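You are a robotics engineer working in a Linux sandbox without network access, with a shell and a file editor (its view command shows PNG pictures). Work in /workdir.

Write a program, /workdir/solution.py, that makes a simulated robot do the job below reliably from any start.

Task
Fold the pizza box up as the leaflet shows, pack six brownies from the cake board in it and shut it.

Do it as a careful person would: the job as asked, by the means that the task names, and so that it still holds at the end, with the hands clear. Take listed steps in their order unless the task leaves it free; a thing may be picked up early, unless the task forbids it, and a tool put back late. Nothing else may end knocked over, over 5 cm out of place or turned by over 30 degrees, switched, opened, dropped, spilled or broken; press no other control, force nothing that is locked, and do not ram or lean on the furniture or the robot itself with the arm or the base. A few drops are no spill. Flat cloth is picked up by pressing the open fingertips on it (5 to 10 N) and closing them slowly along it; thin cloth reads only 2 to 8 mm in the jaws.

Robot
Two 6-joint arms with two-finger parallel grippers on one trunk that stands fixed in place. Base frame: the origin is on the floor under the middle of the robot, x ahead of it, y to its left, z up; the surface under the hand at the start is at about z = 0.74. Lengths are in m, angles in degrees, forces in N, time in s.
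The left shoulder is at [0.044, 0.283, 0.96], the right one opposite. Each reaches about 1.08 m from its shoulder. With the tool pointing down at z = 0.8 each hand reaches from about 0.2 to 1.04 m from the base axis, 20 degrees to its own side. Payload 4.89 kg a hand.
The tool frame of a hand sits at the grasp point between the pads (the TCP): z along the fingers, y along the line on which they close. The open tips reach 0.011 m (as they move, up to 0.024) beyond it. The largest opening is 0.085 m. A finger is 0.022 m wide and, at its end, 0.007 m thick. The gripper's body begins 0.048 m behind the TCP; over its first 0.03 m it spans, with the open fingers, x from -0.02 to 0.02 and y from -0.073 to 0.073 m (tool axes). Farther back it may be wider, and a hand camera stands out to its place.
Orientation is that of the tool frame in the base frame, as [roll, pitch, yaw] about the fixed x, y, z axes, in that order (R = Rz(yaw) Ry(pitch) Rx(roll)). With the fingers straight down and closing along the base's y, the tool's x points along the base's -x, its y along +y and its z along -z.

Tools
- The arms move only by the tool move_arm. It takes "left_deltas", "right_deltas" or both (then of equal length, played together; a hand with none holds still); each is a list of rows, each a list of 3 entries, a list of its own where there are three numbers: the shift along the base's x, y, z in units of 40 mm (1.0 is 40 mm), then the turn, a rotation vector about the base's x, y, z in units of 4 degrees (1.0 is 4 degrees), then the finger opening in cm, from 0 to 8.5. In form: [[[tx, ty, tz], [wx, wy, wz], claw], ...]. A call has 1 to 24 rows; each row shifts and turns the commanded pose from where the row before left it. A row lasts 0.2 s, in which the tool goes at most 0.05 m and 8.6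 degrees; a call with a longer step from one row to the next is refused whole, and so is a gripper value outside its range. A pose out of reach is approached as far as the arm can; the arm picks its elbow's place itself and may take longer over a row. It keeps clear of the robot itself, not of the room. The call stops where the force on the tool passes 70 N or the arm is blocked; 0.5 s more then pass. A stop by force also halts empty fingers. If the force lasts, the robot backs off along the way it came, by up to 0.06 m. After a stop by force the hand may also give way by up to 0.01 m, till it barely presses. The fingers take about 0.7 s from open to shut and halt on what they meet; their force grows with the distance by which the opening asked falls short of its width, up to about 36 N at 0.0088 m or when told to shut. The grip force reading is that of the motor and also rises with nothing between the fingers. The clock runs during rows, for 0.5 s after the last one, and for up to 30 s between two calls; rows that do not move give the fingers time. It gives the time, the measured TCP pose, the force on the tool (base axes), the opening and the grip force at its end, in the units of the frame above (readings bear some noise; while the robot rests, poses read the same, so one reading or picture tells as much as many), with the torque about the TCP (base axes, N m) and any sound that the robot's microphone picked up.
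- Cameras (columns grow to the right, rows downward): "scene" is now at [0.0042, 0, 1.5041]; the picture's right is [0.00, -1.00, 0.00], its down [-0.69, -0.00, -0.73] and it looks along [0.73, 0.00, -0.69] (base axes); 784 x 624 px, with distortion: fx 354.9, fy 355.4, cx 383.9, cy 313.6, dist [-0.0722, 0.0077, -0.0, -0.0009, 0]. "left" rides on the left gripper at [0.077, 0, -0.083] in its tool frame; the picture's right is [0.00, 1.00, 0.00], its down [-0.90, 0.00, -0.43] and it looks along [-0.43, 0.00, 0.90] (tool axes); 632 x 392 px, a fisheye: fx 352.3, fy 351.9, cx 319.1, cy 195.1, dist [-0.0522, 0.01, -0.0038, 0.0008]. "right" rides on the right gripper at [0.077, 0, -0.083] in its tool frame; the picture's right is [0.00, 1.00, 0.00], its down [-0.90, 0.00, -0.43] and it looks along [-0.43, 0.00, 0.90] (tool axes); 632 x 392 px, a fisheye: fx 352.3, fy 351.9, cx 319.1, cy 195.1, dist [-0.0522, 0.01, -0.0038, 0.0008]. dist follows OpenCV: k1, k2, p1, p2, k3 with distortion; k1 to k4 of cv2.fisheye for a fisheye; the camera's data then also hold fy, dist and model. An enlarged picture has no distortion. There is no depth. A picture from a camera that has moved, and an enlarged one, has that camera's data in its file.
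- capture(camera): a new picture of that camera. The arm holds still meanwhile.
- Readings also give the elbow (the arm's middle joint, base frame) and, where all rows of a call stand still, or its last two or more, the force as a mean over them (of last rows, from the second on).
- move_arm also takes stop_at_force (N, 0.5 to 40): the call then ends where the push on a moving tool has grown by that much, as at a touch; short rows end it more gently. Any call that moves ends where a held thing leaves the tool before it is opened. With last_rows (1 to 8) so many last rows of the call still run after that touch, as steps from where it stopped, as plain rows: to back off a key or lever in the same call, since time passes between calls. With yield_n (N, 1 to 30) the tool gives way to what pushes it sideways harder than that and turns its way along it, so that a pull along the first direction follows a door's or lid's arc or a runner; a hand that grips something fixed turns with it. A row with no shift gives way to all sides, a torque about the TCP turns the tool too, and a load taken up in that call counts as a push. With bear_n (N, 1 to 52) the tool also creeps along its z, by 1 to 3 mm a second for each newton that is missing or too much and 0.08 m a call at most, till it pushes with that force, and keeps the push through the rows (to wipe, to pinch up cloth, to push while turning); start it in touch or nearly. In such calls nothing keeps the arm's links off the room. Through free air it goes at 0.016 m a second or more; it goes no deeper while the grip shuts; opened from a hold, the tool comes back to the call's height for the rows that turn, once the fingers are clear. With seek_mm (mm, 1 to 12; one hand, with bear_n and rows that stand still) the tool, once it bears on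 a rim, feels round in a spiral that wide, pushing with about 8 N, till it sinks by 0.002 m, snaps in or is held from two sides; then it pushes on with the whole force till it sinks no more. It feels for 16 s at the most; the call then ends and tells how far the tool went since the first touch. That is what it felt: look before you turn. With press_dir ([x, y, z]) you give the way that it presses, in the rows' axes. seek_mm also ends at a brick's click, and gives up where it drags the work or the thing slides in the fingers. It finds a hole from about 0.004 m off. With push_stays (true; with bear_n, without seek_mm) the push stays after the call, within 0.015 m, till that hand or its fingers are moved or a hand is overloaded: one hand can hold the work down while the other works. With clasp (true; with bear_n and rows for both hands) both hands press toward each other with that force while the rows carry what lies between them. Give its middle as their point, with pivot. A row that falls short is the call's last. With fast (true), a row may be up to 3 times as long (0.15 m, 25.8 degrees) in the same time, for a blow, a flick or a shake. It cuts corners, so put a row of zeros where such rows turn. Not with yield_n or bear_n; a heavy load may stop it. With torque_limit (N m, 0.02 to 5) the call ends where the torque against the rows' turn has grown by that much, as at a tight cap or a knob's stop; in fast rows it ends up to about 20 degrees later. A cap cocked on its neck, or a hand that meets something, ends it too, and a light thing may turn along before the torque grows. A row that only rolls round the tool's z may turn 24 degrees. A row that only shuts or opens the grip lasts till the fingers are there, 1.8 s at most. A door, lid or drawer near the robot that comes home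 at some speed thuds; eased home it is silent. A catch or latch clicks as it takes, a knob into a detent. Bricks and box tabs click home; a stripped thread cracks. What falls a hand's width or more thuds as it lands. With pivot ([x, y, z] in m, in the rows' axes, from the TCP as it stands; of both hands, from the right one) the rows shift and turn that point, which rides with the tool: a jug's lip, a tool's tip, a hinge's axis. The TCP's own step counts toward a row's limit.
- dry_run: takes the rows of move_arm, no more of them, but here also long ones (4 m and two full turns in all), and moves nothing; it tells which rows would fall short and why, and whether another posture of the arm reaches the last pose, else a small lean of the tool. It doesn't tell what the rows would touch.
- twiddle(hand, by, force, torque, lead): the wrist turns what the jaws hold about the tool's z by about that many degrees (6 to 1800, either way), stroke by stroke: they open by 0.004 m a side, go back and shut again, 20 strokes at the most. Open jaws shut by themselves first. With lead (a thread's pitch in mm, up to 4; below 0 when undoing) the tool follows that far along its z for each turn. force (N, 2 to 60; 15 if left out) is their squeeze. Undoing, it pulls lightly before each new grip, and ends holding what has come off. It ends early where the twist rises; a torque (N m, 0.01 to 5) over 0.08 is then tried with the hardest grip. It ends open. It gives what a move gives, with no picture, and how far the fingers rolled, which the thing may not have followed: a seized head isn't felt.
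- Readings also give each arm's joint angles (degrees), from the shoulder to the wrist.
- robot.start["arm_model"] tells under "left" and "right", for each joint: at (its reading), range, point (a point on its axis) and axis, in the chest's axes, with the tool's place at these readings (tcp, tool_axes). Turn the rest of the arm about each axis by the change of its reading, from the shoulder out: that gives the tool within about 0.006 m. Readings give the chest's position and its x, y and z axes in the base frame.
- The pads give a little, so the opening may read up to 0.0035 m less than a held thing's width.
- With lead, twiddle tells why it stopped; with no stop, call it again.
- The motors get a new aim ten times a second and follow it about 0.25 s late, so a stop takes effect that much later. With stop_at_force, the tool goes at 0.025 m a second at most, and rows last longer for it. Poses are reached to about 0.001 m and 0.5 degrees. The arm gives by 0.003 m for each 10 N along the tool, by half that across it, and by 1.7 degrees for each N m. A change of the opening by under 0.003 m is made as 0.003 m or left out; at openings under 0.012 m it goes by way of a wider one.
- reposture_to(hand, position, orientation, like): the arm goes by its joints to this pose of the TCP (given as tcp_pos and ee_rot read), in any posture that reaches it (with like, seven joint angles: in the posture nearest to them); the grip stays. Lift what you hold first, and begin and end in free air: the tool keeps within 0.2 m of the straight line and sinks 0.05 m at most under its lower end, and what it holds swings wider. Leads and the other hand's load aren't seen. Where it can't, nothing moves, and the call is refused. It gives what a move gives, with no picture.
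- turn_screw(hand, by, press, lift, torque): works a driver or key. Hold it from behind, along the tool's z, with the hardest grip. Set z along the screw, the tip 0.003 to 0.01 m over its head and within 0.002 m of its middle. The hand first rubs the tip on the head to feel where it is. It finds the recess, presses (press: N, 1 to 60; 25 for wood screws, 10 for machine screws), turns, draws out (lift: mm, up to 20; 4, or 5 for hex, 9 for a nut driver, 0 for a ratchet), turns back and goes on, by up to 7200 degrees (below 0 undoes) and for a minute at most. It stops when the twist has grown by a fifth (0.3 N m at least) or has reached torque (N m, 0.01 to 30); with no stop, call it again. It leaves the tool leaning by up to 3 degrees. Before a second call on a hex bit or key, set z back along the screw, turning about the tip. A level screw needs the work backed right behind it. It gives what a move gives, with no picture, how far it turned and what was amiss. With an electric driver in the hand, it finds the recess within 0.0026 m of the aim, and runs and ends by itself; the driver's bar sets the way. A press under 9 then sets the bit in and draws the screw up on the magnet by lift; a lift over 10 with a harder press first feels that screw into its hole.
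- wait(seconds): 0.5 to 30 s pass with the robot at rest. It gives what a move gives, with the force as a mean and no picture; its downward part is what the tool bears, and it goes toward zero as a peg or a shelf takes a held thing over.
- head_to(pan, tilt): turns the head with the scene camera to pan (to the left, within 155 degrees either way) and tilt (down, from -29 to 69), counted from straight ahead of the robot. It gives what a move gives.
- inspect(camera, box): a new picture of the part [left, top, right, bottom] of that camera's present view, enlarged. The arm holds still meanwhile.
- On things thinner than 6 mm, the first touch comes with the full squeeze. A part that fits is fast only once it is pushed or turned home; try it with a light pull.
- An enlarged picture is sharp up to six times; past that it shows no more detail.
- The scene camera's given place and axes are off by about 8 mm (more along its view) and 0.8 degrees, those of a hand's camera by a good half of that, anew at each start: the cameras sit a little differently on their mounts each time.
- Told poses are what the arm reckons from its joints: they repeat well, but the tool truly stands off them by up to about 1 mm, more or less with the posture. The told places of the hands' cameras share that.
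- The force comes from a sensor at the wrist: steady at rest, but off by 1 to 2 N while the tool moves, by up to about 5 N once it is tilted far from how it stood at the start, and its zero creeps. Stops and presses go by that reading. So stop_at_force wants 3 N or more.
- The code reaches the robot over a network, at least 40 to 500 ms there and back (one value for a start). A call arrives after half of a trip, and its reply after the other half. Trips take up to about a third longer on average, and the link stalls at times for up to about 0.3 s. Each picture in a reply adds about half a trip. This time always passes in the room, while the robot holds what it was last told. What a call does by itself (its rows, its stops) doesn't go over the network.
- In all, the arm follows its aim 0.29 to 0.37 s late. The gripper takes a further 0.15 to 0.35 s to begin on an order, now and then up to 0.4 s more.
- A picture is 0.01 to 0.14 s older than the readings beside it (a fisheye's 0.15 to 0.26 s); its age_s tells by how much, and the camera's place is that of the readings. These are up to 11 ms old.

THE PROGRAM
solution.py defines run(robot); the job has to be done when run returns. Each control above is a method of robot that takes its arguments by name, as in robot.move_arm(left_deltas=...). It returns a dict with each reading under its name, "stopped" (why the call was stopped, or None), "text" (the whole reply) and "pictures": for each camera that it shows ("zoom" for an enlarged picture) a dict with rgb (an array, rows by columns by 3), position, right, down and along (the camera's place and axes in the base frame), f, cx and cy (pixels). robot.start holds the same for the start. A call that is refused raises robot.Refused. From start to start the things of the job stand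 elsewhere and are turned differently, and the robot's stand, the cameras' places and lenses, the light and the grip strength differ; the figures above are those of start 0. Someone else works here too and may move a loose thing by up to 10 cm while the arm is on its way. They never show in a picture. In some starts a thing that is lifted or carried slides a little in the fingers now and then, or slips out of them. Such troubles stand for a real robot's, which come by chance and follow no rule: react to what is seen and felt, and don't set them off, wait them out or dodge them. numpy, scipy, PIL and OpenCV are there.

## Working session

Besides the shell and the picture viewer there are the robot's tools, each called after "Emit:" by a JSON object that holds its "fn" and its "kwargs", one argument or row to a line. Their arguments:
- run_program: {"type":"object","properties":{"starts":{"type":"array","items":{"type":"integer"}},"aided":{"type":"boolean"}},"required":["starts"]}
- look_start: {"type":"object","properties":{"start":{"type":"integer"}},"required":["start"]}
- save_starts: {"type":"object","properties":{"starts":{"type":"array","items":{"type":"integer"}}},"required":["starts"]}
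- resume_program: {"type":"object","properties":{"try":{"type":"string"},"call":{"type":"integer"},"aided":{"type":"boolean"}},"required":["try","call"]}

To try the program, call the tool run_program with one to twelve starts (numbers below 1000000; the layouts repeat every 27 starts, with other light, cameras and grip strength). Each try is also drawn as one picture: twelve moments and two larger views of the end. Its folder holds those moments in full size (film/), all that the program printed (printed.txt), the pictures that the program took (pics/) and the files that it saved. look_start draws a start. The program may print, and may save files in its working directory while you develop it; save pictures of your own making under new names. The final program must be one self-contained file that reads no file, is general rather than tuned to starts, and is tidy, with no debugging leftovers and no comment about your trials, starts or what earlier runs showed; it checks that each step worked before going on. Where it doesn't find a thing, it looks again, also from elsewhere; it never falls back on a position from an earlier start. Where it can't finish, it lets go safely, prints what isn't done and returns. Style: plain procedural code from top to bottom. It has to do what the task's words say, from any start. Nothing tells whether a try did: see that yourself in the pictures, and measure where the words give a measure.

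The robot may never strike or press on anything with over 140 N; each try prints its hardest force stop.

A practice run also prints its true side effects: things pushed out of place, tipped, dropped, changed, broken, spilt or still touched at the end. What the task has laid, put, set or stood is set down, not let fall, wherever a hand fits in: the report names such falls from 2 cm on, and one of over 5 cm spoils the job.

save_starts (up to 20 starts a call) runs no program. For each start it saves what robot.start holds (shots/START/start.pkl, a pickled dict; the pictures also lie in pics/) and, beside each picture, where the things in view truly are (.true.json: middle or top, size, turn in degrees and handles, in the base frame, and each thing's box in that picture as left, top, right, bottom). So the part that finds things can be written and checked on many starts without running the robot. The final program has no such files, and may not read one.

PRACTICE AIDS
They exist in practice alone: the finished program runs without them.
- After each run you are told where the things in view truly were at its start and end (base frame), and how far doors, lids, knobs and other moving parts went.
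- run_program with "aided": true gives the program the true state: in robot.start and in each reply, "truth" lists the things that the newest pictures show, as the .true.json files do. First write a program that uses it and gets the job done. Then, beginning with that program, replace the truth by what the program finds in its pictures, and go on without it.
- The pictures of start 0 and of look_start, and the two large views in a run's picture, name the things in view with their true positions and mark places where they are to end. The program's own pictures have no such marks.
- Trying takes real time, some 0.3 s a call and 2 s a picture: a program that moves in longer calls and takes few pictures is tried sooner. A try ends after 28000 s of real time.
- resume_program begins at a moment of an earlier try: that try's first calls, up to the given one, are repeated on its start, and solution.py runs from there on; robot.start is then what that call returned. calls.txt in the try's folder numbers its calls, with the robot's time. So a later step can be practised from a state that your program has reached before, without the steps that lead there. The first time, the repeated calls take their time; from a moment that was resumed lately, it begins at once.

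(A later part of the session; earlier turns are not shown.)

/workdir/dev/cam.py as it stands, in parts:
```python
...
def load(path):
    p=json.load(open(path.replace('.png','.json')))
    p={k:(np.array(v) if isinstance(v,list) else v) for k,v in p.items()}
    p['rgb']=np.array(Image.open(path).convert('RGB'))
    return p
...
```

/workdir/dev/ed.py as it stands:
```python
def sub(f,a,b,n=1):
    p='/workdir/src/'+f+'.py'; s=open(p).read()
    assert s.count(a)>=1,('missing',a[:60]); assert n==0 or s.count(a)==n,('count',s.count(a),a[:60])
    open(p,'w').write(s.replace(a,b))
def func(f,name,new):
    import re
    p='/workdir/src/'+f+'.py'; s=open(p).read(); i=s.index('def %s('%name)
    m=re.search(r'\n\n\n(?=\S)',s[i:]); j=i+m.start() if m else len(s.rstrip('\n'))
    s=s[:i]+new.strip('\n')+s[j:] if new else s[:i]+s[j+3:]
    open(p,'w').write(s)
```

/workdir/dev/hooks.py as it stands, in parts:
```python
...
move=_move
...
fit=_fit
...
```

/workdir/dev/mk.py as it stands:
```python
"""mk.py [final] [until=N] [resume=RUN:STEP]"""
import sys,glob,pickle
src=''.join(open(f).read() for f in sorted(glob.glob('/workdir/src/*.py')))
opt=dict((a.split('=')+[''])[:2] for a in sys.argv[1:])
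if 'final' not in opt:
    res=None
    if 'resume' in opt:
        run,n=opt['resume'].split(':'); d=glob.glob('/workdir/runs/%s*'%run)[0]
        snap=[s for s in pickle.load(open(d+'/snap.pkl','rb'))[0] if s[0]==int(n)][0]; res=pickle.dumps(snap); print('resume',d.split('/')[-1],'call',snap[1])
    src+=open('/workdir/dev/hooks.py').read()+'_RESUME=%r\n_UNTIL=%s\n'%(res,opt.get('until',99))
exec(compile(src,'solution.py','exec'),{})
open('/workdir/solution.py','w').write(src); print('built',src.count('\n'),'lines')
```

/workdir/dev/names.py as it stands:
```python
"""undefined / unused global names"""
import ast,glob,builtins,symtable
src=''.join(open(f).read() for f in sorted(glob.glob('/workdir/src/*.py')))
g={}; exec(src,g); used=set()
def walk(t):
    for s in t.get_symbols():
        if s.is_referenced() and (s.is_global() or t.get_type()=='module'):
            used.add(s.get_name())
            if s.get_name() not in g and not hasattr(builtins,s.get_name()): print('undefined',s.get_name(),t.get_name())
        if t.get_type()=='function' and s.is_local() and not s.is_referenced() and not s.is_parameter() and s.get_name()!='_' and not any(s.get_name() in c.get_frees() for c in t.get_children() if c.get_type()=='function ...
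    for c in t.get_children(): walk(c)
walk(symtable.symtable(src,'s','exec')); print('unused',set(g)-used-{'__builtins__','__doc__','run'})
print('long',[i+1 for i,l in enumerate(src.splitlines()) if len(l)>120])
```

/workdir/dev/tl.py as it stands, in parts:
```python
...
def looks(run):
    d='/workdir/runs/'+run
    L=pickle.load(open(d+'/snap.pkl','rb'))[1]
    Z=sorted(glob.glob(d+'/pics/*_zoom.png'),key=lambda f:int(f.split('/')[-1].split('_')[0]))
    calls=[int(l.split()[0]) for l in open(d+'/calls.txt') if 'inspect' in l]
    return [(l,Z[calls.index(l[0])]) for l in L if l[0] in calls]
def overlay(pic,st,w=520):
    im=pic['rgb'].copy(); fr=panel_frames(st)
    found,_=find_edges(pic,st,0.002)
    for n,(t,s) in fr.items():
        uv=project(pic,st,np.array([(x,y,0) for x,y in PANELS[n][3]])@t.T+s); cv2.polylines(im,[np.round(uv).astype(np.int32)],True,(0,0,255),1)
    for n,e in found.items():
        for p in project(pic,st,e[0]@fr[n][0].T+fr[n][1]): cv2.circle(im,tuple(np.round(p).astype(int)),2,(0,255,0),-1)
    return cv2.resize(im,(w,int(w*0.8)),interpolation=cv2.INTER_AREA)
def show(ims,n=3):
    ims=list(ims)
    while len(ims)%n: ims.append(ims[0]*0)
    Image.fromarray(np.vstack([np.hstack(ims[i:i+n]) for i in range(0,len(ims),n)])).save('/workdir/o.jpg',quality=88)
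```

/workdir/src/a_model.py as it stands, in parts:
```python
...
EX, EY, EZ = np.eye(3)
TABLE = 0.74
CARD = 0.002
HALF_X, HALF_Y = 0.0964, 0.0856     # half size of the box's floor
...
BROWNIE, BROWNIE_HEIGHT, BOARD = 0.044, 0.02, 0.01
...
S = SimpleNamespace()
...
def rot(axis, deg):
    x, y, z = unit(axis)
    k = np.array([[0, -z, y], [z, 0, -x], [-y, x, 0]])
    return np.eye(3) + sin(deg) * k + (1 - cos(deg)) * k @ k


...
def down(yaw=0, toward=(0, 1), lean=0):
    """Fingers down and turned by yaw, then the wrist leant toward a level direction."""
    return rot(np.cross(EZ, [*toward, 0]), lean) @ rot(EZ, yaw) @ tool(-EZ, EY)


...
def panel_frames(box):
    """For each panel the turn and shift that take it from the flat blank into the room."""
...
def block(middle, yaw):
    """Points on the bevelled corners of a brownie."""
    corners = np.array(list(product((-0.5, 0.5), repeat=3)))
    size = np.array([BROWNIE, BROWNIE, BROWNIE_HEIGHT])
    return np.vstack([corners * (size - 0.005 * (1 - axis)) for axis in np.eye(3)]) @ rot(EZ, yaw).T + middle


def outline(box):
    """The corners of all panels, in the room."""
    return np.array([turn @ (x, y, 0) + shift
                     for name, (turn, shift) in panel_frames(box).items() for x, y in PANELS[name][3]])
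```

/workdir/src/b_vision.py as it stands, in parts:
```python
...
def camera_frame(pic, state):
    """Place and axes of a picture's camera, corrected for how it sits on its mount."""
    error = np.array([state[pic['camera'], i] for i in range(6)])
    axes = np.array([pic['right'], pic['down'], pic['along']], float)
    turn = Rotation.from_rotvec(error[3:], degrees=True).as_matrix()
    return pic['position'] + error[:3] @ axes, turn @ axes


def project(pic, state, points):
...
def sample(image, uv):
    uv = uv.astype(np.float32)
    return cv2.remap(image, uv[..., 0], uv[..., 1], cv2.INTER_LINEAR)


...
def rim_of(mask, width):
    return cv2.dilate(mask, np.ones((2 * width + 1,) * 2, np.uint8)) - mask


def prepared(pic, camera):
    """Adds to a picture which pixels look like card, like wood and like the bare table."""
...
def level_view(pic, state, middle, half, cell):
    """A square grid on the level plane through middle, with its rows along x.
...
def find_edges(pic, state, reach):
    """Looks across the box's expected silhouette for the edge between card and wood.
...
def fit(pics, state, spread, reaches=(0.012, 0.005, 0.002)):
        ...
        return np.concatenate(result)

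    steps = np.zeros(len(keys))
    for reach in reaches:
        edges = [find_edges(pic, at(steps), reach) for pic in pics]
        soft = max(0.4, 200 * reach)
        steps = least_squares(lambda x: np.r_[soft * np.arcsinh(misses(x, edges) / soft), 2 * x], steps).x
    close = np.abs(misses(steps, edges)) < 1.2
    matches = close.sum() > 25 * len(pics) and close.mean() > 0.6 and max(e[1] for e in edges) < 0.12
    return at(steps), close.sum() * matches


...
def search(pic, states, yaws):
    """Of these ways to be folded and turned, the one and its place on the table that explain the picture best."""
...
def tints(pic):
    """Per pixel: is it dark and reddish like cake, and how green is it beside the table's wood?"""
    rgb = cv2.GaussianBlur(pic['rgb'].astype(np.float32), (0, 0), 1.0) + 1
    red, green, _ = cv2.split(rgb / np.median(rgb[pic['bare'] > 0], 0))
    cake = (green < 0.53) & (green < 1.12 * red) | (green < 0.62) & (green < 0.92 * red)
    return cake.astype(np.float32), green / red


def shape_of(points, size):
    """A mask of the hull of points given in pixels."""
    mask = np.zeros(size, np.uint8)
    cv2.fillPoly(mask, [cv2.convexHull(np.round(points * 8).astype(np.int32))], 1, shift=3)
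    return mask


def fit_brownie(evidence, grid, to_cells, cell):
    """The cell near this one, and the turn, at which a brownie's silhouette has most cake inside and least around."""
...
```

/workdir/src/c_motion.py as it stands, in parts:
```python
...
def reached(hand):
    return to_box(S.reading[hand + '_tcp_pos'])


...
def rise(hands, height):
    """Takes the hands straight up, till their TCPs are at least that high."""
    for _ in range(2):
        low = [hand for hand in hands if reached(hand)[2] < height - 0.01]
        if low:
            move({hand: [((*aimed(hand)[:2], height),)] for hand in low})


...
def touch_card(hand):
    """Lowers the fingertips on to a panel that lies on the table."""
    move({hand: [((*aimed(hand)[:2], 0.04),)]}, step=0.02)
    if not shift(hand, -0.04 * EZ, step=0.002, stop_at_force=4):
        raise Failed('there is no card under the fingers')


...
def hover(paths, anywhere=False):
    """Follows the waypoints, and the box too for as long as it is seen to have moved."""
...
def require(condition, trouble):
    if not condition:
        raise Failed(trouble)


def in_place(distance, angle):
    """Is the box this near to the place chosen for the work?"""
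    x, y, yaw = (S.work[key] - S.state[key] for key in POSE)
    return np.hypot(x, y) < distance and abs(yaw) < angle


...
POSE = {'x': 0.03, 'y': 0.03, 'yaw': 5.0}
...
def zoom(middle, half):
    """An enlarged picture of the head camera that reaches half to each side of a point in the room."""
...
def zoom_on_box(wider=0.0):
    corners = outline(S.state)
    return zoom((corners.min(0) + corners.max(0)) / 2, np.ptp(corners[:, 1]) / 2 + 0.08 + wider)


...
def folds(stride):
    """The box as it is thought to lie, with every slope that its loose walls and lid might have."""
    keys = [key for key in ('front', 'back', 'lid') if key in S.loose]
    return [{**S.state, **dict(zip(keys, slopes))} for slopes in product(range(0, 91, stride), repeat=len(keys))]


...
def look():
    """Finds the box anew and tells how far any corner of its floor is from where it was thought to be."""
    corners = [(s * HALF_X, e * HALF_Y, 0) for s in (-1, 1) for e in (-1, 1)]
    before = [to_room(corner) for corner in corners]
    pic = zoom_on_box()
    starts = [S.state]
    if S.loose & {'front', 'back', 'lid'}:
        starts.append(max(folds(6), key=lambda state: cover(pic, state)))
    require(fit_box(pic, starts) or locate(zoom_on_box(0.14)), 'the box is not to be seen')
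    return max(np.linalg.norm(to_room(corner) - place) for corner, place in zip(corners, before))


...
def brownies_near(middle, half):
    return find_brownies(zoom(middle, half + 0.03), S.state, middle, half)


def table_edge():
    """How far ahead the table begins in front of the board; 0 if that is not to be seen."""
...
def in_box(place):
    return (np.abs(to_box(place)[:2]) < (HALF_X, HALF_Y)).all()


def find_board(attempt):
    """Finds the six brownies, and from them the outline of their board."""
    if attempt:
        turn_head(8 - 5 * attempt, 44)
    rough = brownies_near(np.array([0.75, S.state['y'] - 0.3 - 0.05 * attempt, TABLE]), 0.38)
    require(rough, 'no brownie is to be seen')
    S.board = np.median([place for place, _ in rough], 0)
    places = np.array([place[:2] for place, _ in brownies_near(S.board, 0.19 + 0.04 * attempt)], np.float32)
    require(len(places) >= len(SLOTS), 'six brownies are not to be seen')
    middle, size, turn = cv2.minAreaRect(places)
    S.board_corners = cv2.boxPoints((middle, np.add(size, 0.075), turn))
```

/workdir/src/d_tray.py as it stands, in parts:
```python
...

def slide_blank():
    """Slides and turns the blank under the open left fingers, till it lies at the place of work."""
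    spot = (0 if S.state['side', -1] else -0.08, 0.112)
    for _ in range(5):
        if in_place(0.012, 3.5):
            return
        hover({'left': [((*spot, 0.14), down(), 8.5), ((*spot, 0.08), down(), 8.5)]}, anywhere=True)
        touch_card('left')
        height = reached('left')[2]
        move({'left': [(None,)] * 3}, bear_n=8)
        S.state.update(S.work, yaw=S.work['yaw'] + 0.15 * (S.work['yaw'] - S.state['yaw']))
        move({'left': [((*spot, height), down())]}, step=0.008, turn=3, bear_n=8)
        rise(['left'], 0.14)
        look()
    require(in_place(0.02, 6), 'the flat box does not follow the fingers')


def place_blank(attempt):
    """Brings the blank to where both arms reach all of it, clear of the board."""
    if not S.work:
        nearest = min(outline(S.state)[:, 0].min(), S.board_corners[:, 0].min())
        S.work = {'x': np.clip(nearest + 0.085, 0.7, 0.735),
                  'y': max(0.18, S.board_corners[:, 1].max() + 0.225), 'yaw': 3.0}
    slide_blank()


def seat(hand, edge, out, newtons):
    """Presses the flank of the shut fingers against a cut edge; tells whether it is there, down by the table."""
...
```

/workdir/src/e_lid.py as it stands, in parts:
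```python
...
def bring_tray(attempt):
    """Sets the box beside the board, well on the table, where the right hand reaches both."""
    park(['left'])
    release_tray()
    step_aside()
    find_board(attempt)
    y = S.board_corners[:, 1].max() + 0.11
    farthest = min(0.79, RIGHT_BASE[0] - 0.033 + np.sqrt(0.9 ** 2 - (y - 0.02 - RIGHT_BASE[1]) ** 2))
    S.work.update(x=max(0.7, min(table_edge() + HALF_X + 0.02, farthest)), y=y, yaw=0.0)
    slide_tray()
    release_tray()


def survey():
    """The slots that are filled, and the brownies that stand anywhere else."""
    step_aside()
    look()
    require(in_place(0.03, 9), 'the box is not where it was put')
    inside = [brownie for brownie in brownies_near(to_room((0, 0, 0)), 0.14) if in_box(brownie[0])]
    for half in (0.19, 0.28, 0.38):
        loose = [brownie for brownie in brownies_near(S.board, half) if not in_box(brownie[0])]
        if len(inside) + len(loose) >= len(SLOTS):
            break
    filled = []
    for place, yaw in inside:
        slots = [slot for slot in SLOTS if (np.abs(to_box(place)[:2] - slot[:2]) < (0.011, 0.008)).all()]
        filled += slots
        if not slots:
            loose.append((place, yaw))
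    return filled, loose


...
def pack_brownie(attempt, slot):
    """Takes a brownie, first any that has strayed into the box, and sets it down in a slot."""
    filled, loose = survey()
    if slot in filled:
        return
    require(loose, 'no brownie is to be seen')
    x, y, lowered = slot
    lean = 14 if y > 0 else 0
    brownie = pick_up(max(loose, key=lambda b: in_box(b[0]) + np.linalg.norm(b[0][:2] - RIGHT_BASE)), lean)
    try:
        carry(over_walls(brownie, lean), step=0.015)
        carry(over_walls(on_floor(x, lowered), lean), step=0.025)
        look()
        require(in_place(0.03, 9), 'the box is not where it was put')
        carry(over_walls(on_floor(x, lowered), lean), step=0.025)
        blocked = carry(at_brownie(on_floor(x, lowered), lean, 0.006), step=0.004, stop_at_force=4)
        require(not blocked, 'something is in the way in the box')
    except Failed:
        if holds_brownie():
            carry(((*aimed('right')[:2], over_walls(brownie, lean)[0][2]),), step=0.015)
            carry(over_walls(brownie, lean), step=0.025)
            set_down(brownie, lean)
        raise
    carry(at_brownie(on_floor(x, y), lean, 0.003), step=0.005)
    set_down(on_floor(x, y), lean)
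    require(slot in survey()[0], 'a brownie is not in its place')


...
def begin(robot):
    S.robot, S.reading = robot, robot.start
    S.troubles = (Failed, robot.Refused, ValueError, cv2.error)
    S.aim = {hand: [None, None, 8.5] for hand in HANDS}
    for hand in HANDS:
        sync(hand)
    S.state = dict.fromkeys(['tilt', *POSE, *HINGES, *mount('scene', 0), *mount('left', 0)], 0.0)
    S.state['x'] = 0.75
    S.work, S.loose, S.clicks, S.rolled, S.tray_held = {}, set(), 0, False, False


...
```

```bash
cd /workdir && grep -E ' BR ' runs/052_start5/log.txt | sed -E 's/pack_brownie:[0-9]+//' | grep -v ' 0.14 ' | cut -c1-200 | sed -n 3,30p; grep -E ' BR (29|30)' runs/053_start4/log.txt | cut -c1-220
```

```text
  BR 281 bring_tray:1077/find_board 0.38 [([61, -291, 10], -3), ([73, -214, 10], 3), ([-18, -279, 10], -3), ([-6, -202, 10], 1), ([-97, -267, 10], -3), ([-85, -190, 10], 3)]
  BR 282 bring_tray:1077/find_board 0.19 [([60, -291, 10], -3), ([72, -214, 10], 3), ([-97, -267, 10], -5), ([-19, -279, 10], -1), ([-7, -202, 10], 1), ([-85, -191, 10], 3)]
  BR 294 /survey 0.19 [([101, -228, 10], -3), ([103, -149, 10], 1), ([23, -148, 10], -5), ([-59, -226, 10], -3), ([22, -227, 10], -3), ([-57, -148, 10], 3)]
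  BR 296 /pick_up 0.15 [([101, -228, 10], -3), ([102, -150, 10], 3), ([23, -148, 10], -3), ([22, -227, 10], -3)]
  BR 317 /survey 0.19 [([101, -228, 10], -3), ([22, -148, 10], -5), ([-59, -226, 10], -3), ([22, -227, 10], -3), ([-57, -148, 10], 3)]
  BR 321 /survey 0.19 [([101, -228, 10], -3), ([19, -147, 10], -11), ([22, -227, 10], -3), ([-59, -226, 10], -3), ([-57, -148, 10], 5)]
  BR 323 /pick_up 0.15 [([101, -228, 10], -3), ([31, -148, 0], -3), ([22, -227, 10], -3)]
  BR 344 /survey 0.19 [([20, -147, 10], -11), ([21, -227, 10], -3), ([-60, -226, 10], -3), ([-57, -148, 10], 3)]
  BR 348 /survey 0.19 [([20, -147, 10], -11), ([21, -227, 10], -3), ([-59, -226, 10], -3), ([-57, -148, 10], 5)]
  BR 350 /pick_up 0.15 [([22, -148, 10], -5), ([21, -227, 10], -1), ([-58, -226, 10], -5), ([-57, -148, 10], 3)]
  BR 371 /survey 0.19 [([30, 3, 2], 1), ([20, -227, 10], -1), ([-60, -226, 10], -3), ([-58, -148, 10], 5)]
  BR 375 /survey 0.19 [([30, 3, 2], 1), ([21, -227, 10], -1), ([-59, -226, 10], -3), ([-57, -148, 10], 5)]
  BR 377 /pick_up 0.15 [([-58, -226, 10], -5), ([21, -226, 10], -1), ([-57, -148, 10], 3), ([-58, -110, 10], 1)]
  BR 398 /survey 0.19 [([29, 3, 2], 1), ([-35, 3, 2], 7), ([-58, -226, 10], -3), ([-57, -148, 10], 3)]
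  BR 402 /survey 0.19 [([-35, 3, 2], 7), ([30, 3, 2], 1), ([-58, -226, 10], -3), ([-57, -148, 10], 5)]
  BR 404 /pick_up 0.15 [([-35, 3, 2], 7), ([30, 3, 2], 1), ([-58, -226, 10], -5), ([-57, -148, 10], 3)]
  BR 425 /survey 0.19 [([30, -43, 2], 1), ([-35, 3, 2], 7), ([29, 3, 2], 11), ([-57, -226, 10], -5)]
  BR 429 /survey 0.19 [([30, -43, 2], 3), ([29, 3, 2], 11), ([-34, 3, 2], 1), ([-58, -226, 10], -5)]
  BR 431 /pick_up 0.15 [([-58, -226, 10], -3)]
  BR 457 /survey 0.19 [([30, -43, 2], -1), ([-33, -21, 2], 3), ([29, 3, 2], 9)]
  BR 293 pack_brownie:1216/survey 0.14 [([33, 54, 2], 3)]
  BR 294 pack_brownie:1216/survey 0.19 [([127, -243, 10], -9), ([56, -157, 10], -7), ([-23, -148, 10], -3), ([48, -235, 10], -7), ([-32, -226, 10], -9)]
  BR 297 pack_brownie:1193/survey 0.14 [([33, 54, 2], 3)]
  BR 298 pack_brownie:1193/survey 0.19 [([126, -243, 10], -7), ([56, -157, 10], -7), ([-23, -148, 10], -3), ([48, -235, 10], -7), ([-32, -226, 10], -9)]
  BR 300 pack_brownie:1199/pick_up 0.15 [([11, -95, 0], -7), ([127, -243, 10], -9), ([66, -158, 0], -7), ([48, -235, 10], -7), ([-13, -149, 0], -5)]
```

```bash
cd /workdir && cat dev/tl.py dev/tb3.py | cut -c1-260; grep -h ' LOOK .* ok ' runs/05[235]_*/log.txt | python3 -c "
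import sys,re,numpy as np
rows=[]
for l in sys.stdin:
    m=re.search(r'LOOK (\d+) (\w+)\S* ok box\((\S+) (\S+) ([^ )]+)[^)]*\)(.*)\|',l)
    if m: rows.append((max(map(int,re.findall(r'q(\d+)',m[6]))),m[2],float(m[3]),float(m[4]),float(m[5])))
rows.sort(); print(len(rows)); print(rows[:14]); print([r for r in rows if np.hypot(r[2],r[3])>4.5 or abs(r[4])>1.6][:20])"
```

```text
"""offline access to the fits of a run"""
import pickle,glob,sys,json
sys.path.insert(0,'/workdir/dev')
from cam import load
from PIL import Image
for f in ('a_model','b_vision'): exec(open('/workdir/src/%s.py'%f).read())
np.set_printoptions(precision=2,suppress=True,linewidth=170)
def looks(run):
    d='/workdir/runs/'+run
    L=pickle.load(open(d+'/snap.pkl','rb'))[1]
    Z=sorted(glob.glob(d+'/pics/*_zoom.png'),key=lambda f:int(f.split('/')[-1].split('_')[0]))
    calls=[int(l.split()[0]) for l in open(d+'/calls.txt') if 'inspect' in l]
    return [(l,Z[calls.index(l[0])]) for l in L if l[0] in calls]
def overlay(pic,st,w=520):
    im=pic['rgb'].copy(); fr=panel_frames(st)
    found,_=find_edges(pic,st,0.002)
    for n,(t,s) in fr.items():
        uv=project(pic,st,np.array([(x,y,0) for x,y in PANELS[n][3]])@t.T+s); cv2.polylines(im,[np.round(uv).astype(np.int32)],True,(0,0,255),1)
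    for n,e in found.items():
        for p in project(pic,st,e[0]@fr[n][0].T+fr[n][1]): cv2.circle(im,tuple(np.round(p).astype(int)),2,(0,255,0),-1)
    return cv2.resize(im,(w,int(w*0.8)),interpolation=cv2.INTER_AREA)
def show(ims,n=3):
    ims=list(ims)
    while len(ims)%n: ims.append(ims[0]*0)
    Image.fromarray(np.vstack([np.hstack(ims[i:i+n]) for i in range(0,len(ims),n)])).save('/workdir/o.jpg',quality=88)
exec(open('/workdir/dev/tl.py').read())
import os
old={}; exec(''.join(open('/workdir/keep/src_049/%s.py'%f).read() for f in ('a_model','b_vision')),old)
def zooms(run):
    d='/workdir/runs/'+run
    Z=sorted(glob.glob(d+'/pics/*_zoom.png'),key=lambda f:int(f.split('/')[-1].split('_')[0]))
    calls=[int(l.split()[0]) for l in open(d+'/calls.txt') if 'inspect' in l]
    return dict(zip(calls,Z))
def snaps(run): return pickle.load(open('/workdir/runs/'+run+'/snap.pkl','rb'))[0]
if __name__=='__main__':
  for run in sorted(os.listdir('/workdir/runs')):
    if run[:3] not in ('048','049'): continue
    Z=zooms(run); sn=snaps(run); st=sn[1][2]['state']; f=Z[sn[1][1]+2]
    p=prepared(load(f),'scene'); B=old['single_brownies'](old['prepared'](load(f),'scene'),st)
    rgb=cv2.GaussianBlur(p['rgb'].astype(np.float32),(0,0),1.0)+1; w=np.median(rgb[p['bare']>0],0)
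    ins=[];ring=[]
    for q,y in B:
        m=shape_of(project(p,st,block(q+0.01*EZ,y)),p['card'].shape); ins.append(rgb[m>0]/w); ring.append(np.c_[rgb/w if 0 else rgb[(rim_of(m,20)>rim_of(m,8))]/w, p['bare'][(rim_of(m,20)>rim_of(m,8))],p['card'][(rim_of(m,20)>rim_of(m,8))]])
    I=np.vstack(ins); R=np.vstack(ring)
    print(run,len(B),'wood',w,'cake',np.median(I,0),'b/r %.2f'%np.median(I[:,2]/I[:,0]),'ring',np.median(R[:,:3],0),'bare %.2f card %.2f'%tuple(R[:,3:].mean(0)))
887
[(56, 'fold_side', -5.6, -3.2, 0.7), (57, 'fold_side', 37.5, -0.1, 0.2), (60, 'place_blank', 30.1, -0.5, -0.5), (70, 'fold_side', -6.0, 0.8, -1.4), (87, 'lift_front', -1.6, 0.0, 0.2), (93, 'fold_side', -1.4, -0.2, -0.5), (101, 'fold_side', -1.2, -0.6, -0.1), (108, 'fold_side', -1.0, -0.4, -0.1), (110, 'lift_front', 0.2, -1.0, 0.6), (111, 'fold_side', -0.7, 0.0, 0.1), (115, 'fold_side', 0.2, 2.0, 0.1), (120, 'lift_front', -0.9, 0.2, -0.5), (121, 'fold_side', -0.5, -0.4, 0.4), (121, 'fold_side', 0.3, 0.8, 0.4)]
[(56, 'fold_side', -5.6, -3.2, 0.7), (57, 'fold_side', 37.5, -0.1, 0.2), (60, 'place_blank', 30.1, -0.5, -0.5), (70, 'fold_side', -6.0, 0.8, -1.4), (200, 'tuck_wings', 5.1, 0.3, 0.1), (278, 'fold_flap', 1.4, -4.4, -0.2), (286, 'fold_flap', 2.4, -3.9, -0.1), (295, 'fold_wing', 0.9, -4.7, 0.3), (298, 'fold_flap', 0.8, -4.6, -0.3), (299, 'fold_wing', 2.7, -3.7, 0.2), (301, 'fold_wing', 2.0, -4.5, -0.1), (303, 'fold_flap', 1.4, -4.3, -0.2), (303, 'fold_wing', 0.8, -4.5, -0.1), (304, 'pack_brownie', 5.8, 0.1, -0.2), (305, 'fold_wing', 1.3, -4.5, 0.2), (310, 'fold_wing', 1.0, -4.7, -0.0), (315, 'pack_brownie', 5.7, 0.0, -0.2), (318, 'pack_brownie', 5.6, -0.1, -0.2), (321, 'pack_brownie', 5.7, -0.1, -0.2), (322, 'pack_brownie', 5.6, -0.2, -0.2)]
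```

```bash
cd /workdir && grep -E 'LOOK.* ok .*q(56|70|87) ' runs/05[235]_*/log.txt | cut -c1-170; grep -E 'LOOK.*pack.* box\(5\.[5-9]' runs/05[235]_*/log.txt | cut -c1-120 | head -3; grep -E 'LOOK.*fold_wing.* box\(\S+ -4\.[5-9]' runs/05[235]_*/log.txt | cut -c1-170 | head -3
```

```text
runs/052_start11/log.txt:  LOOK 81 fold_side:763/look ok box(-6.0 0.8 -1.4) q70  | true lfe=-35 ls=83 rs=7
runs/055_start16/log.txt:  LOOK 91 fold_side:805/look ok box(-5.6 -3.2 0.7) q56  | true lfe=-36 ls=84 rs=6
runs/055_start16/log.txt:  LOOK 157 lift_front:860/pin ok box(-1.6 0.0 0.2) q87  | true lfe=81 ls=83 rbe=82 rfe=81 rs=82
runs/052_start11/log.txt:  LOOK 283 pack_brownie:1155/survey ok box(5.7 0.0 -0.2) q315 back=16 lid=1 q298 back=15 lid=2 
runs/052_start11/log.txt:  LOOK 303 pack_brownie:1165/look ok box(5.7 -0.1 -0.2) q321 back=17 lid=-0 q313 back=16 lid=1 
runs/052_start11/log.txt:  LOOK 311 pack_brownie:1178/survey ok box(5.6 0.1 -0.2) q326 back=17 lid=0 q314 back=16 lid=1 
runs/052_start5/log.txt:  LOOK 252 fold_wing:1020/offer_lid ok box(0.9 -4.7 0.3 tilt18) q295 back=17 lid=9 q295 back=17 lid=9 | true iw=93
runs/053_start12/log.txt:  LOOK 276 fold_wing:1056/offer_lid ok box(1.3 -4.5 0.2 tilt18) q303 back=20 lid=5 q305 back=20 lid=5 | true 
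runs/053_start12/log.txt:  LOOK 284 fold_wing:1056/offer_lid ok box(2.0 -4.5 -0.1 tilt18) q301 back=21 lid=4 q299 back=21 lid=4 | true 
```

```bash
cd /workdir && cat > dev/t1.py <<'E'
exec(open('/workdir/dev/tl.py').read())
ims=[]
for run,call in [('055_start16',28),('055_start16',91),('052_start11',81),('055_start17',503),('052_start11',283),('055_start16',157)]:
    l,f=[x for x in looks(run) if x[0][0]==call][0]
    pic=prepared(load(f),'scene'); st=l[4][0]
    found,ow=find_edges(pic,st,0.002); print(run,call,l[4][1],'on_wood %.2f'%ow,{str(k):len(v[0]) for k,v in found.items() if len(v[0])})
    ims.append(overlay(pic,st))
show(ims)
E
python3 dev/t1.py | cut -c1-330
```

```text
055_start16 28 60 on_wood 0.08 {'inner': 23, 'flap': 31, "('wing', -1)": 3, "('ear', -1, -1)": 1, "('ear', 1, -1)": 1}
055_start16 91 56 on_wood 0.01 {'inner': 5, "('ear', -1, -1)": 2, "('side', 1)": 30, "('wing', 1)": 1, "('ear', 1, 1)": 23}
052_start11 81 70 on_wood 0.00 {'back': 1, "('wing', -1)": 5, "('ear', -1, -1)": 6, "('ear', -1, 1)": 11, "('side', 1)": 38, "('wing', 1)": 6, "('ear', 1, 1)": 12}
055_start17 503 0 on_wood 0.00 {'floor': 44, 'front': 47, 'top': 47, 'back': 7, 'lid': 82, "('side', -1)": 41, "('side', 1)": 33, "('wing', 1)": 21}
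052_start11 283 315 on_wood 0.01 {'floor': 41, 'front': 46, 'top': 46, 'back': 8, 'lid': 32, 'flap': 55, "('side', -1)": 39, "('wing', -1)": 26, "('wing', 1)": 46, "('ear', 1, 1)": 6}
055_start16 157 87 on_wood 0.00 {'front': 11, 'top': 1, 'inner': 16, 'back': 7, 'lid': 1, 'flap': 18, "('side', -1)": 2, "('wing', -1)": 14, "('side', 1)": 20, "('wing', 1)": 2, "('ear', 1, -1)": 11, "('ear', 1, 1)": 2}
```

View /workdir/o.jpg

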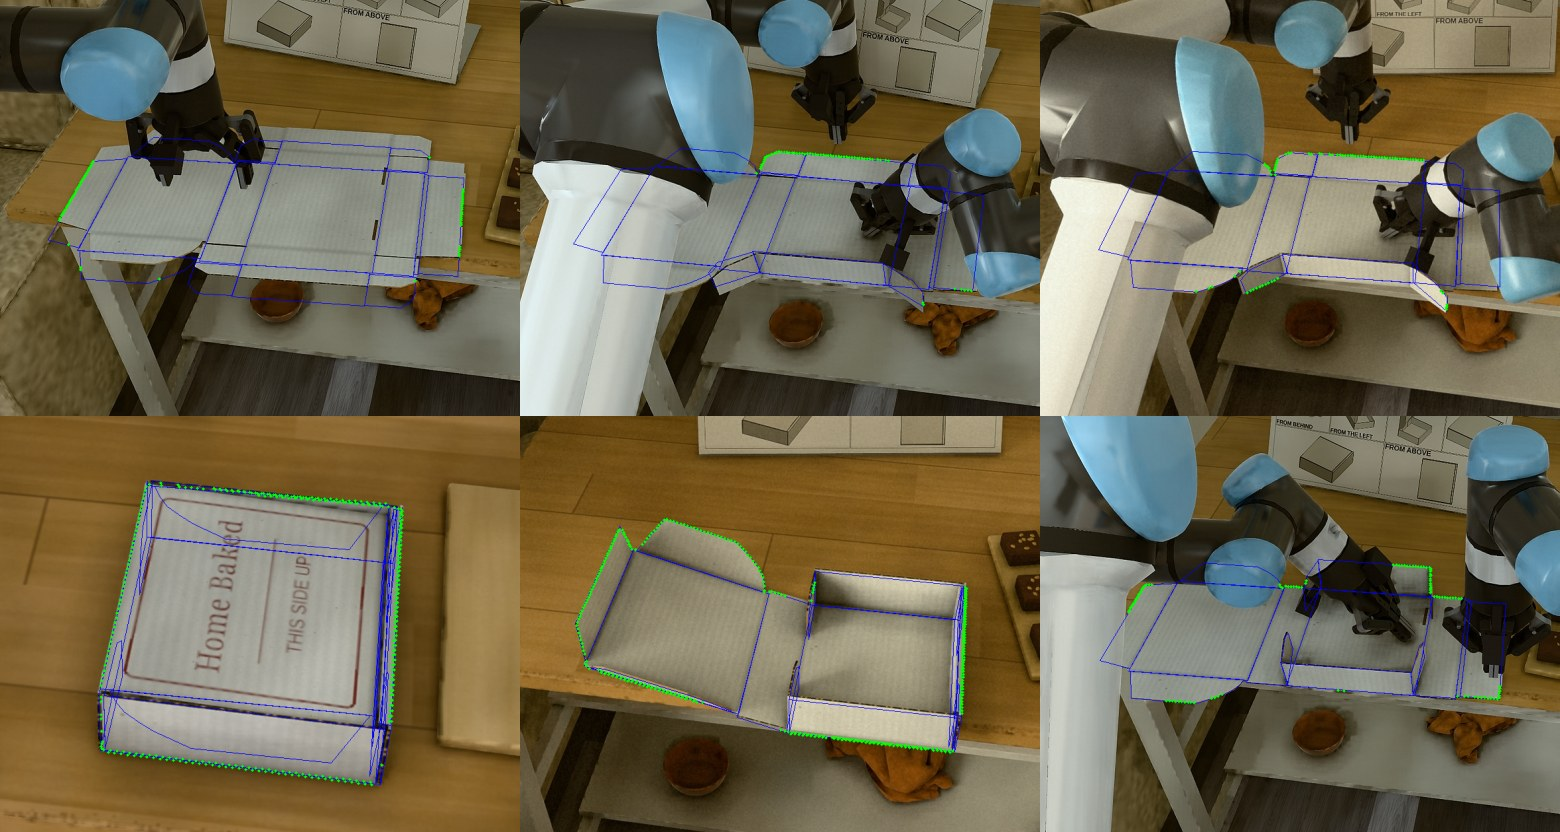

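```bash
cd /workdir && cat > dev/t2.py <<'E'
exec(open('/workdir/dev/tl.py').read())
import os
def res(pic,st):
    found,ow=find_edges(pic,st,0.002); fr=panel_frames(st); out={}
    for n,(p,nm,pl,pm) in found.items():
        if len(p): out[n]=((project(pic,st,p@fr[n][0].T+fr[n][1])*nm).sum(1)-pl)/pm
    return out,ow
for run in sorted(os.listdir('/workdir/runs')):
    if run[:3] not in ('052','053','055') or run=='053_start15': continue
    L=looks(run); l,f=[x for x in L if x[0][1]['flap']==89][0]
    pic=prepared(load(f),'scene'); st=l[4][0]; r,ow=res(pic,st); a=np.concatenate(list(r.values()))
    print(run,l[4][1],'lid %.1f'%st['lid'],'close %.2f %.2f %.2f'%tuple((abs(a)<t).mean() for t in (1.2,1.6,2)),' '.join('%s:%.1f'%(''.join(map(str,k)) ,np.median(v)) for k,v in r.items() if len(v)>15))
E
python3 dev/t2.py | cut -c1-200
```

```text
052_start11 226 lid 87.9 close 0.65 0.87 1.00 floor:-1.6 front:-1.2 top:-0.8 back:-1.3 lid:-0.2 side-1:-0.1 side1:-0.5 wing1:-0.7
052_start2 282 lid 88.1 close 0.77 0.93 1.00 floor:-1.0 front:0.7 top:-0.4 lid:-1.1 side-1:0.1 side1:-0.2 wing1:-0.6
052_start5 256 lid 88.1 close 0.73 0.85 1.00 floor:-1.3 front:-0.1 back:-1.7 lid:-0.4 side-1:0.2 side1:-0.2 wing1:-0.9
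053_start12 220 lid 88.4 close 0.67 0.92 1.00 floor:-0.4 top:-1.6 back:-1.4 lid:-0.2 side-1:1.0 side1:0.0 wing1:-0.8
053_start13 0 lid 88.4 close 0.62 0.98 0.99 floor:-1.3 front:-1.4 top:-0.2 lid:-1.0 side-1:0.2 side1:-0.0 wing1:-0.6
053_start4 231 lid 88.0 close 0.68 0.88 0.99 floor:-1.1 front:-1.3 top:-0.8 back:-1.5 lid:-0.4 side-1:0.2 side1:-0.3 wing1:-0.7
053_start7 226 lid 88.1 close 0.68 0.88 1.00 floor:-1.2 front:-1.5 top:-0.8 back:-1.4 lid:-0.4 side-1:0.2 side1:-0.2 wing1:-0.7
053_start9 286 lid 88.2 close 0.84 0.96 1.00 floor:-0.9 front:-0.6 top:0.4 lid:0.1 side-1:0.3 side1:0.0 wing1:-0.6
055_start1 178 lid 88.3 close 0.57 0.96 1.00 floor:-1.3 top:-1.5 back:-1.3 lid:-0.1 side-1:0.2 side1:-0.1 wing1:-0.6
055_start14 227 lid 88.3 close 0.68 0.87 1.00 floor:-1.3 front:-1.0 top:0.1 lid:-1.6 side-1:0.2 side1:0.0 wing1:-0.7
055_start16 236 lid 88.8 close 0.67 0.88 0.99 floor:-1.2 front:-0.1 back:-1.6 lid:-0.3 side-1:0.2 side1:-0.2
055_start17 0 lid 88.3 close 0.69 0.99 1.00 floor:-1.3 front:-1.3 top:-0.2 lid:-0.8 side-1:0.2 side1:-0.1 wing1:-0.6
055_start18 247 lid 88.2 close 0.73 0.86 0.99 floor:-1.2 front:-0.8 top:0.3 lid:-1.8 side-1:0.2 side1:-0.3 wing1:-0.8
055_start19 214 lid 88.4 close 0.72 0.97 1.00 floor:-1.2 front:-1.5 top:-0.3 lid:-0.8 side-1:0.3 side1:0.0 wing1:-0.7
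055_start3 274 lid 88.2 close 0.77 0.92 1.00 floor:-1.1 front:-0.7 top:0.3 lid:-1.4 side-1:0.2 side1:-0.1 wing1:-0.7
055_start8 276 lid 88.1 close 0.85 0.96 1.00 floor:-0.9 front:-0.6 top:0.4 lid:0.2 side-1:0.2 side1:-0.1 wing1:-0.6
```

```bash
cd /workdir && cp -r src keep/src_055 && python3 - <<'E'
exec(open('/workdir/dev/ed.py').read())
sub('b_vision',"close.mean() > 0.6","close.mean() > 0.5")
func('b_vision','find_brownies','''
def share(image, where):
    return image[where].sum() / max(1, where.sum())


def find_brownies(pic, state, board, middle, half):
    """Middle of the underside and turn of each brownie that is within half of middle.

    board holds the corners of the cake board, if they are known.
    """
    eye, _ = camera_frame(pic, state)
    up = BROWNIE_HEIGHT / 2 * EZ
    grid, uv, to_cells = level_view(pic, state, np.array([*middle[:2], TABLE + BOARD]) + up, half, 0.001)
    cake, greenness, bare, card = (sample(image, uv) for image in (*tints(pic), pic['bare'], pic['card']))
    evidence, reddish = 2 * cake - 1, np.float32(greenness < 0.92)
    untried = np.uint8((cv2.blur(bare + card, (120, 120)) > 0.2) & (cv2.blur(reddish, (40, 40)) > 0.4))
    brownies = []
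    while True:
        _, density, _, (j, i) = cv2.minMaxLoc(cv2.blur(np.maximum(evidence, 0), (40, 40)) * untried)
        if density < 0.6:
            return brownies
        cv2.circle(untried, (j, i), 20, 0, -1)
        cell, yaw = fit_brownie(evidence, grid, to_cells, (i, j))
        place = grid[cell]
        mask = shape_of(to_cells(block(place, yaw)), cake.shape)
        inside, around = mask > 0, rim_of(mask, 9) > rim_of(mask, 4)
        near = around & ((grid - place)[..., :2] @ (eye - place)[:2] > 0)
        whole = share(cake, inside) > 0.75 and share(evidence > 0, inside) > 0.5 and share(reddish, inside) > 0.5
        on_wood = share(bare, around) > 0.4 and share(bare + cake, near) > 0.7 and share(bare, near) > 0.2
        if whole and in_box(place, state):
            level = TABLE + CARD
        elif whole and on_wood:
            on_board = board is not None and cv2.pointPolygonTest(board, tuple(place[:2]), False) > 0
            level = TABLE + BOARD * (on_board or share(greenness > 1.025, near & (bare > 0)) > 0.5)
        else:
            continue
        brownies.append((eye + (place - eye) * (level + up[2] - eye[2]) / (place[2] - eye[2]) - up, yaw))
        evidence[inside] = 0
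''')
sub('a_model','''def outline(box):''','''def in_box(place, box):
    """Is this place in the room over the box's floor?"""
    return (np.abs((place - [box['x'], box['y'], 0]) @ rot(EZ, box['yaw']))[:2] < (HALF_X, HALF_Y)).all()


def outline(box):''')
func('c_motion','in_box','')
sub('c_motion',"find_brownies(zoom(middle, half + 0.03), S.state, middle, half)","find_brownies(zoom(middle, half + 0.03), S.state, S.board_corners, middle, half)")
sub('e_lid',"in_box(brownie[0])","in_box(brownie[0], S.state)",0)
sub('e_lid',"in_box(b[0])","in_box(b[0], S.state)")
sub('e_lid',"    S.work, S.loose, S.clicks,","    S.board_corners = None\n    S.work, S.loose, S.clicks,")
func('c_motion','fit_box','''
def fit_box(pic, starts, reaches=(0.012, 0.005, 0.002), beat=0):
    """Fits the box to a picture from each start, and takes over the best match if more than beat points match."""
    spread = {**POSE, **dict.fromkeys(sorted(S.loose, key=str), 8.0)}
    state, matches = max((fit([pic], start, spread, reaches) for start in starts), key=lambda result: result[1])
    if matches > beat:
        S.state.update({key: state[key] for key in (*POSE, 'front', 'back', 'lid')})
    return max(matches, beat)
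''')
func('c_motion','locate','''
def locate(pic, beat=0):
    """Looks for the box all over a picture."""
    start = search(pic, [S.state, *folds(30)], S.state['yaw'] + np.arange(-45, 46, 5.0))
    return fit_box(pic, [start], (0.02, 0.012, 0.005, 0.002), beat)
''')
sub('c_motion',"""    require(fit_box(pic, starts) or locate(zoom_on_box(0.14)), 'the box is not to be seen')
""","""    matches = fit_box(pic, starts)
    require(matches > 100 or locate(zoom_on_box(0.14), 1.5 * matches), 'the box is not to be seen')
""")
func('d_tray','slide_blank','''
def slide_blank():
    """Slides and turns the blank under the open left fingers, till it lies at the place of work.

    They press near an end of the back wall, where it turns best, but never beyond the table's edge.
    """
    for _ in range(6):
        if in_place(0.012, 3.5):
            return
        goal = dict(S.work, yaw=S.work['yaw'] + 0.15 * (S.work['yaw'] - S.state['yaw']))
        if S.state['side', -1]:
            spot = (0, 0.112)
        elif S.state['x'] < S.edge + 0.09:
            spot = (0.08, 0.112)
        else:
            spot = (-0.08, 0.112)
            goal['x'] = max(goal['x'], S.edge + 0.07)
        hover({'left': [((*spot, 0.14), down(), 8.5), ((*spot, 0.08), down(), 8.5)]}, anywhere=True)
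        touch_card('left')
        height = reached('left')[2]
        move({'left': [(None,)] * 3}, bear_n=8)
        S.state.update(goal)
        move({'left': [((*spot, height), down())]}, step=0.008, turn=3, bear_n=8)
        rise(['left'], 0.14)
        look()
    require(in_place(0.02, 6), 'the flat box does not follow the fingers')
''')
sub('c_motion','''    S.board_corners = cv2.boxPoints((middle, np.add(size, 0.075), turn))''','''    S.board_corners = cv2.boxPoints((middle, np.add(size, 0.075), turn))
    S.edge = table_edge()''')
sub('e_lid',"min(table_edge() + HALF_X","min(S.edge + HALF_X")
sub('c_motion','''    """Finds the six brownies, and from them the outline of their board."""''','''    """Finds the six brownies, from them the outline of their board, and the table's edge."""''')
E
python3 dev/mk.py && python3 dev/names.py | tail -15; grep -n "_fb\b\|def _fb" dev/hooks.py; ls dev/*.py | tr '\n' ' '
```

```text
built 1526 lines
undefined e top
undefined slot top
unused local corners block
unused local size block
unused local frames misses
unused local i genexpr
unused local i move
unused local first move
unused local state fit_box
unused local start arc
unused local tip roll_front
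unused local beneath raise_lid
unused local first fold_flap
unused {'pack_brownie', 'rim_points', 'fold_wing', 'fold_ear', 'fold_side'}
long [348, 952, 980, 1093, 1260]
52:def _fb(pic,starts,*a):
56:fit_box=_fb
dev/build.py dev/cam.py dev/e1.py dev/e10.py dev/e2.py dev/e3.py dev/e4.py dev/e5.py dev/e6.py dev/e7.py dev/e8.py dev/e9.py dev/ed.py dev/hooks.py dev/ik.py dev/lay.py dev/lib.py dev/mk.py dev/moved.py dev/names.py dev/reach.py dev/rect.py dev/sheet.py dev/st.py dev/st_ok044.py dev/t1.py dev/t2.py dev/tb.py dev/tb2.py dev/tb3.py dev/tb4.py dev/tb5.py dev/tl.py dev/to.py dev/tv.py dev/x1.py dev/xp.py 
```

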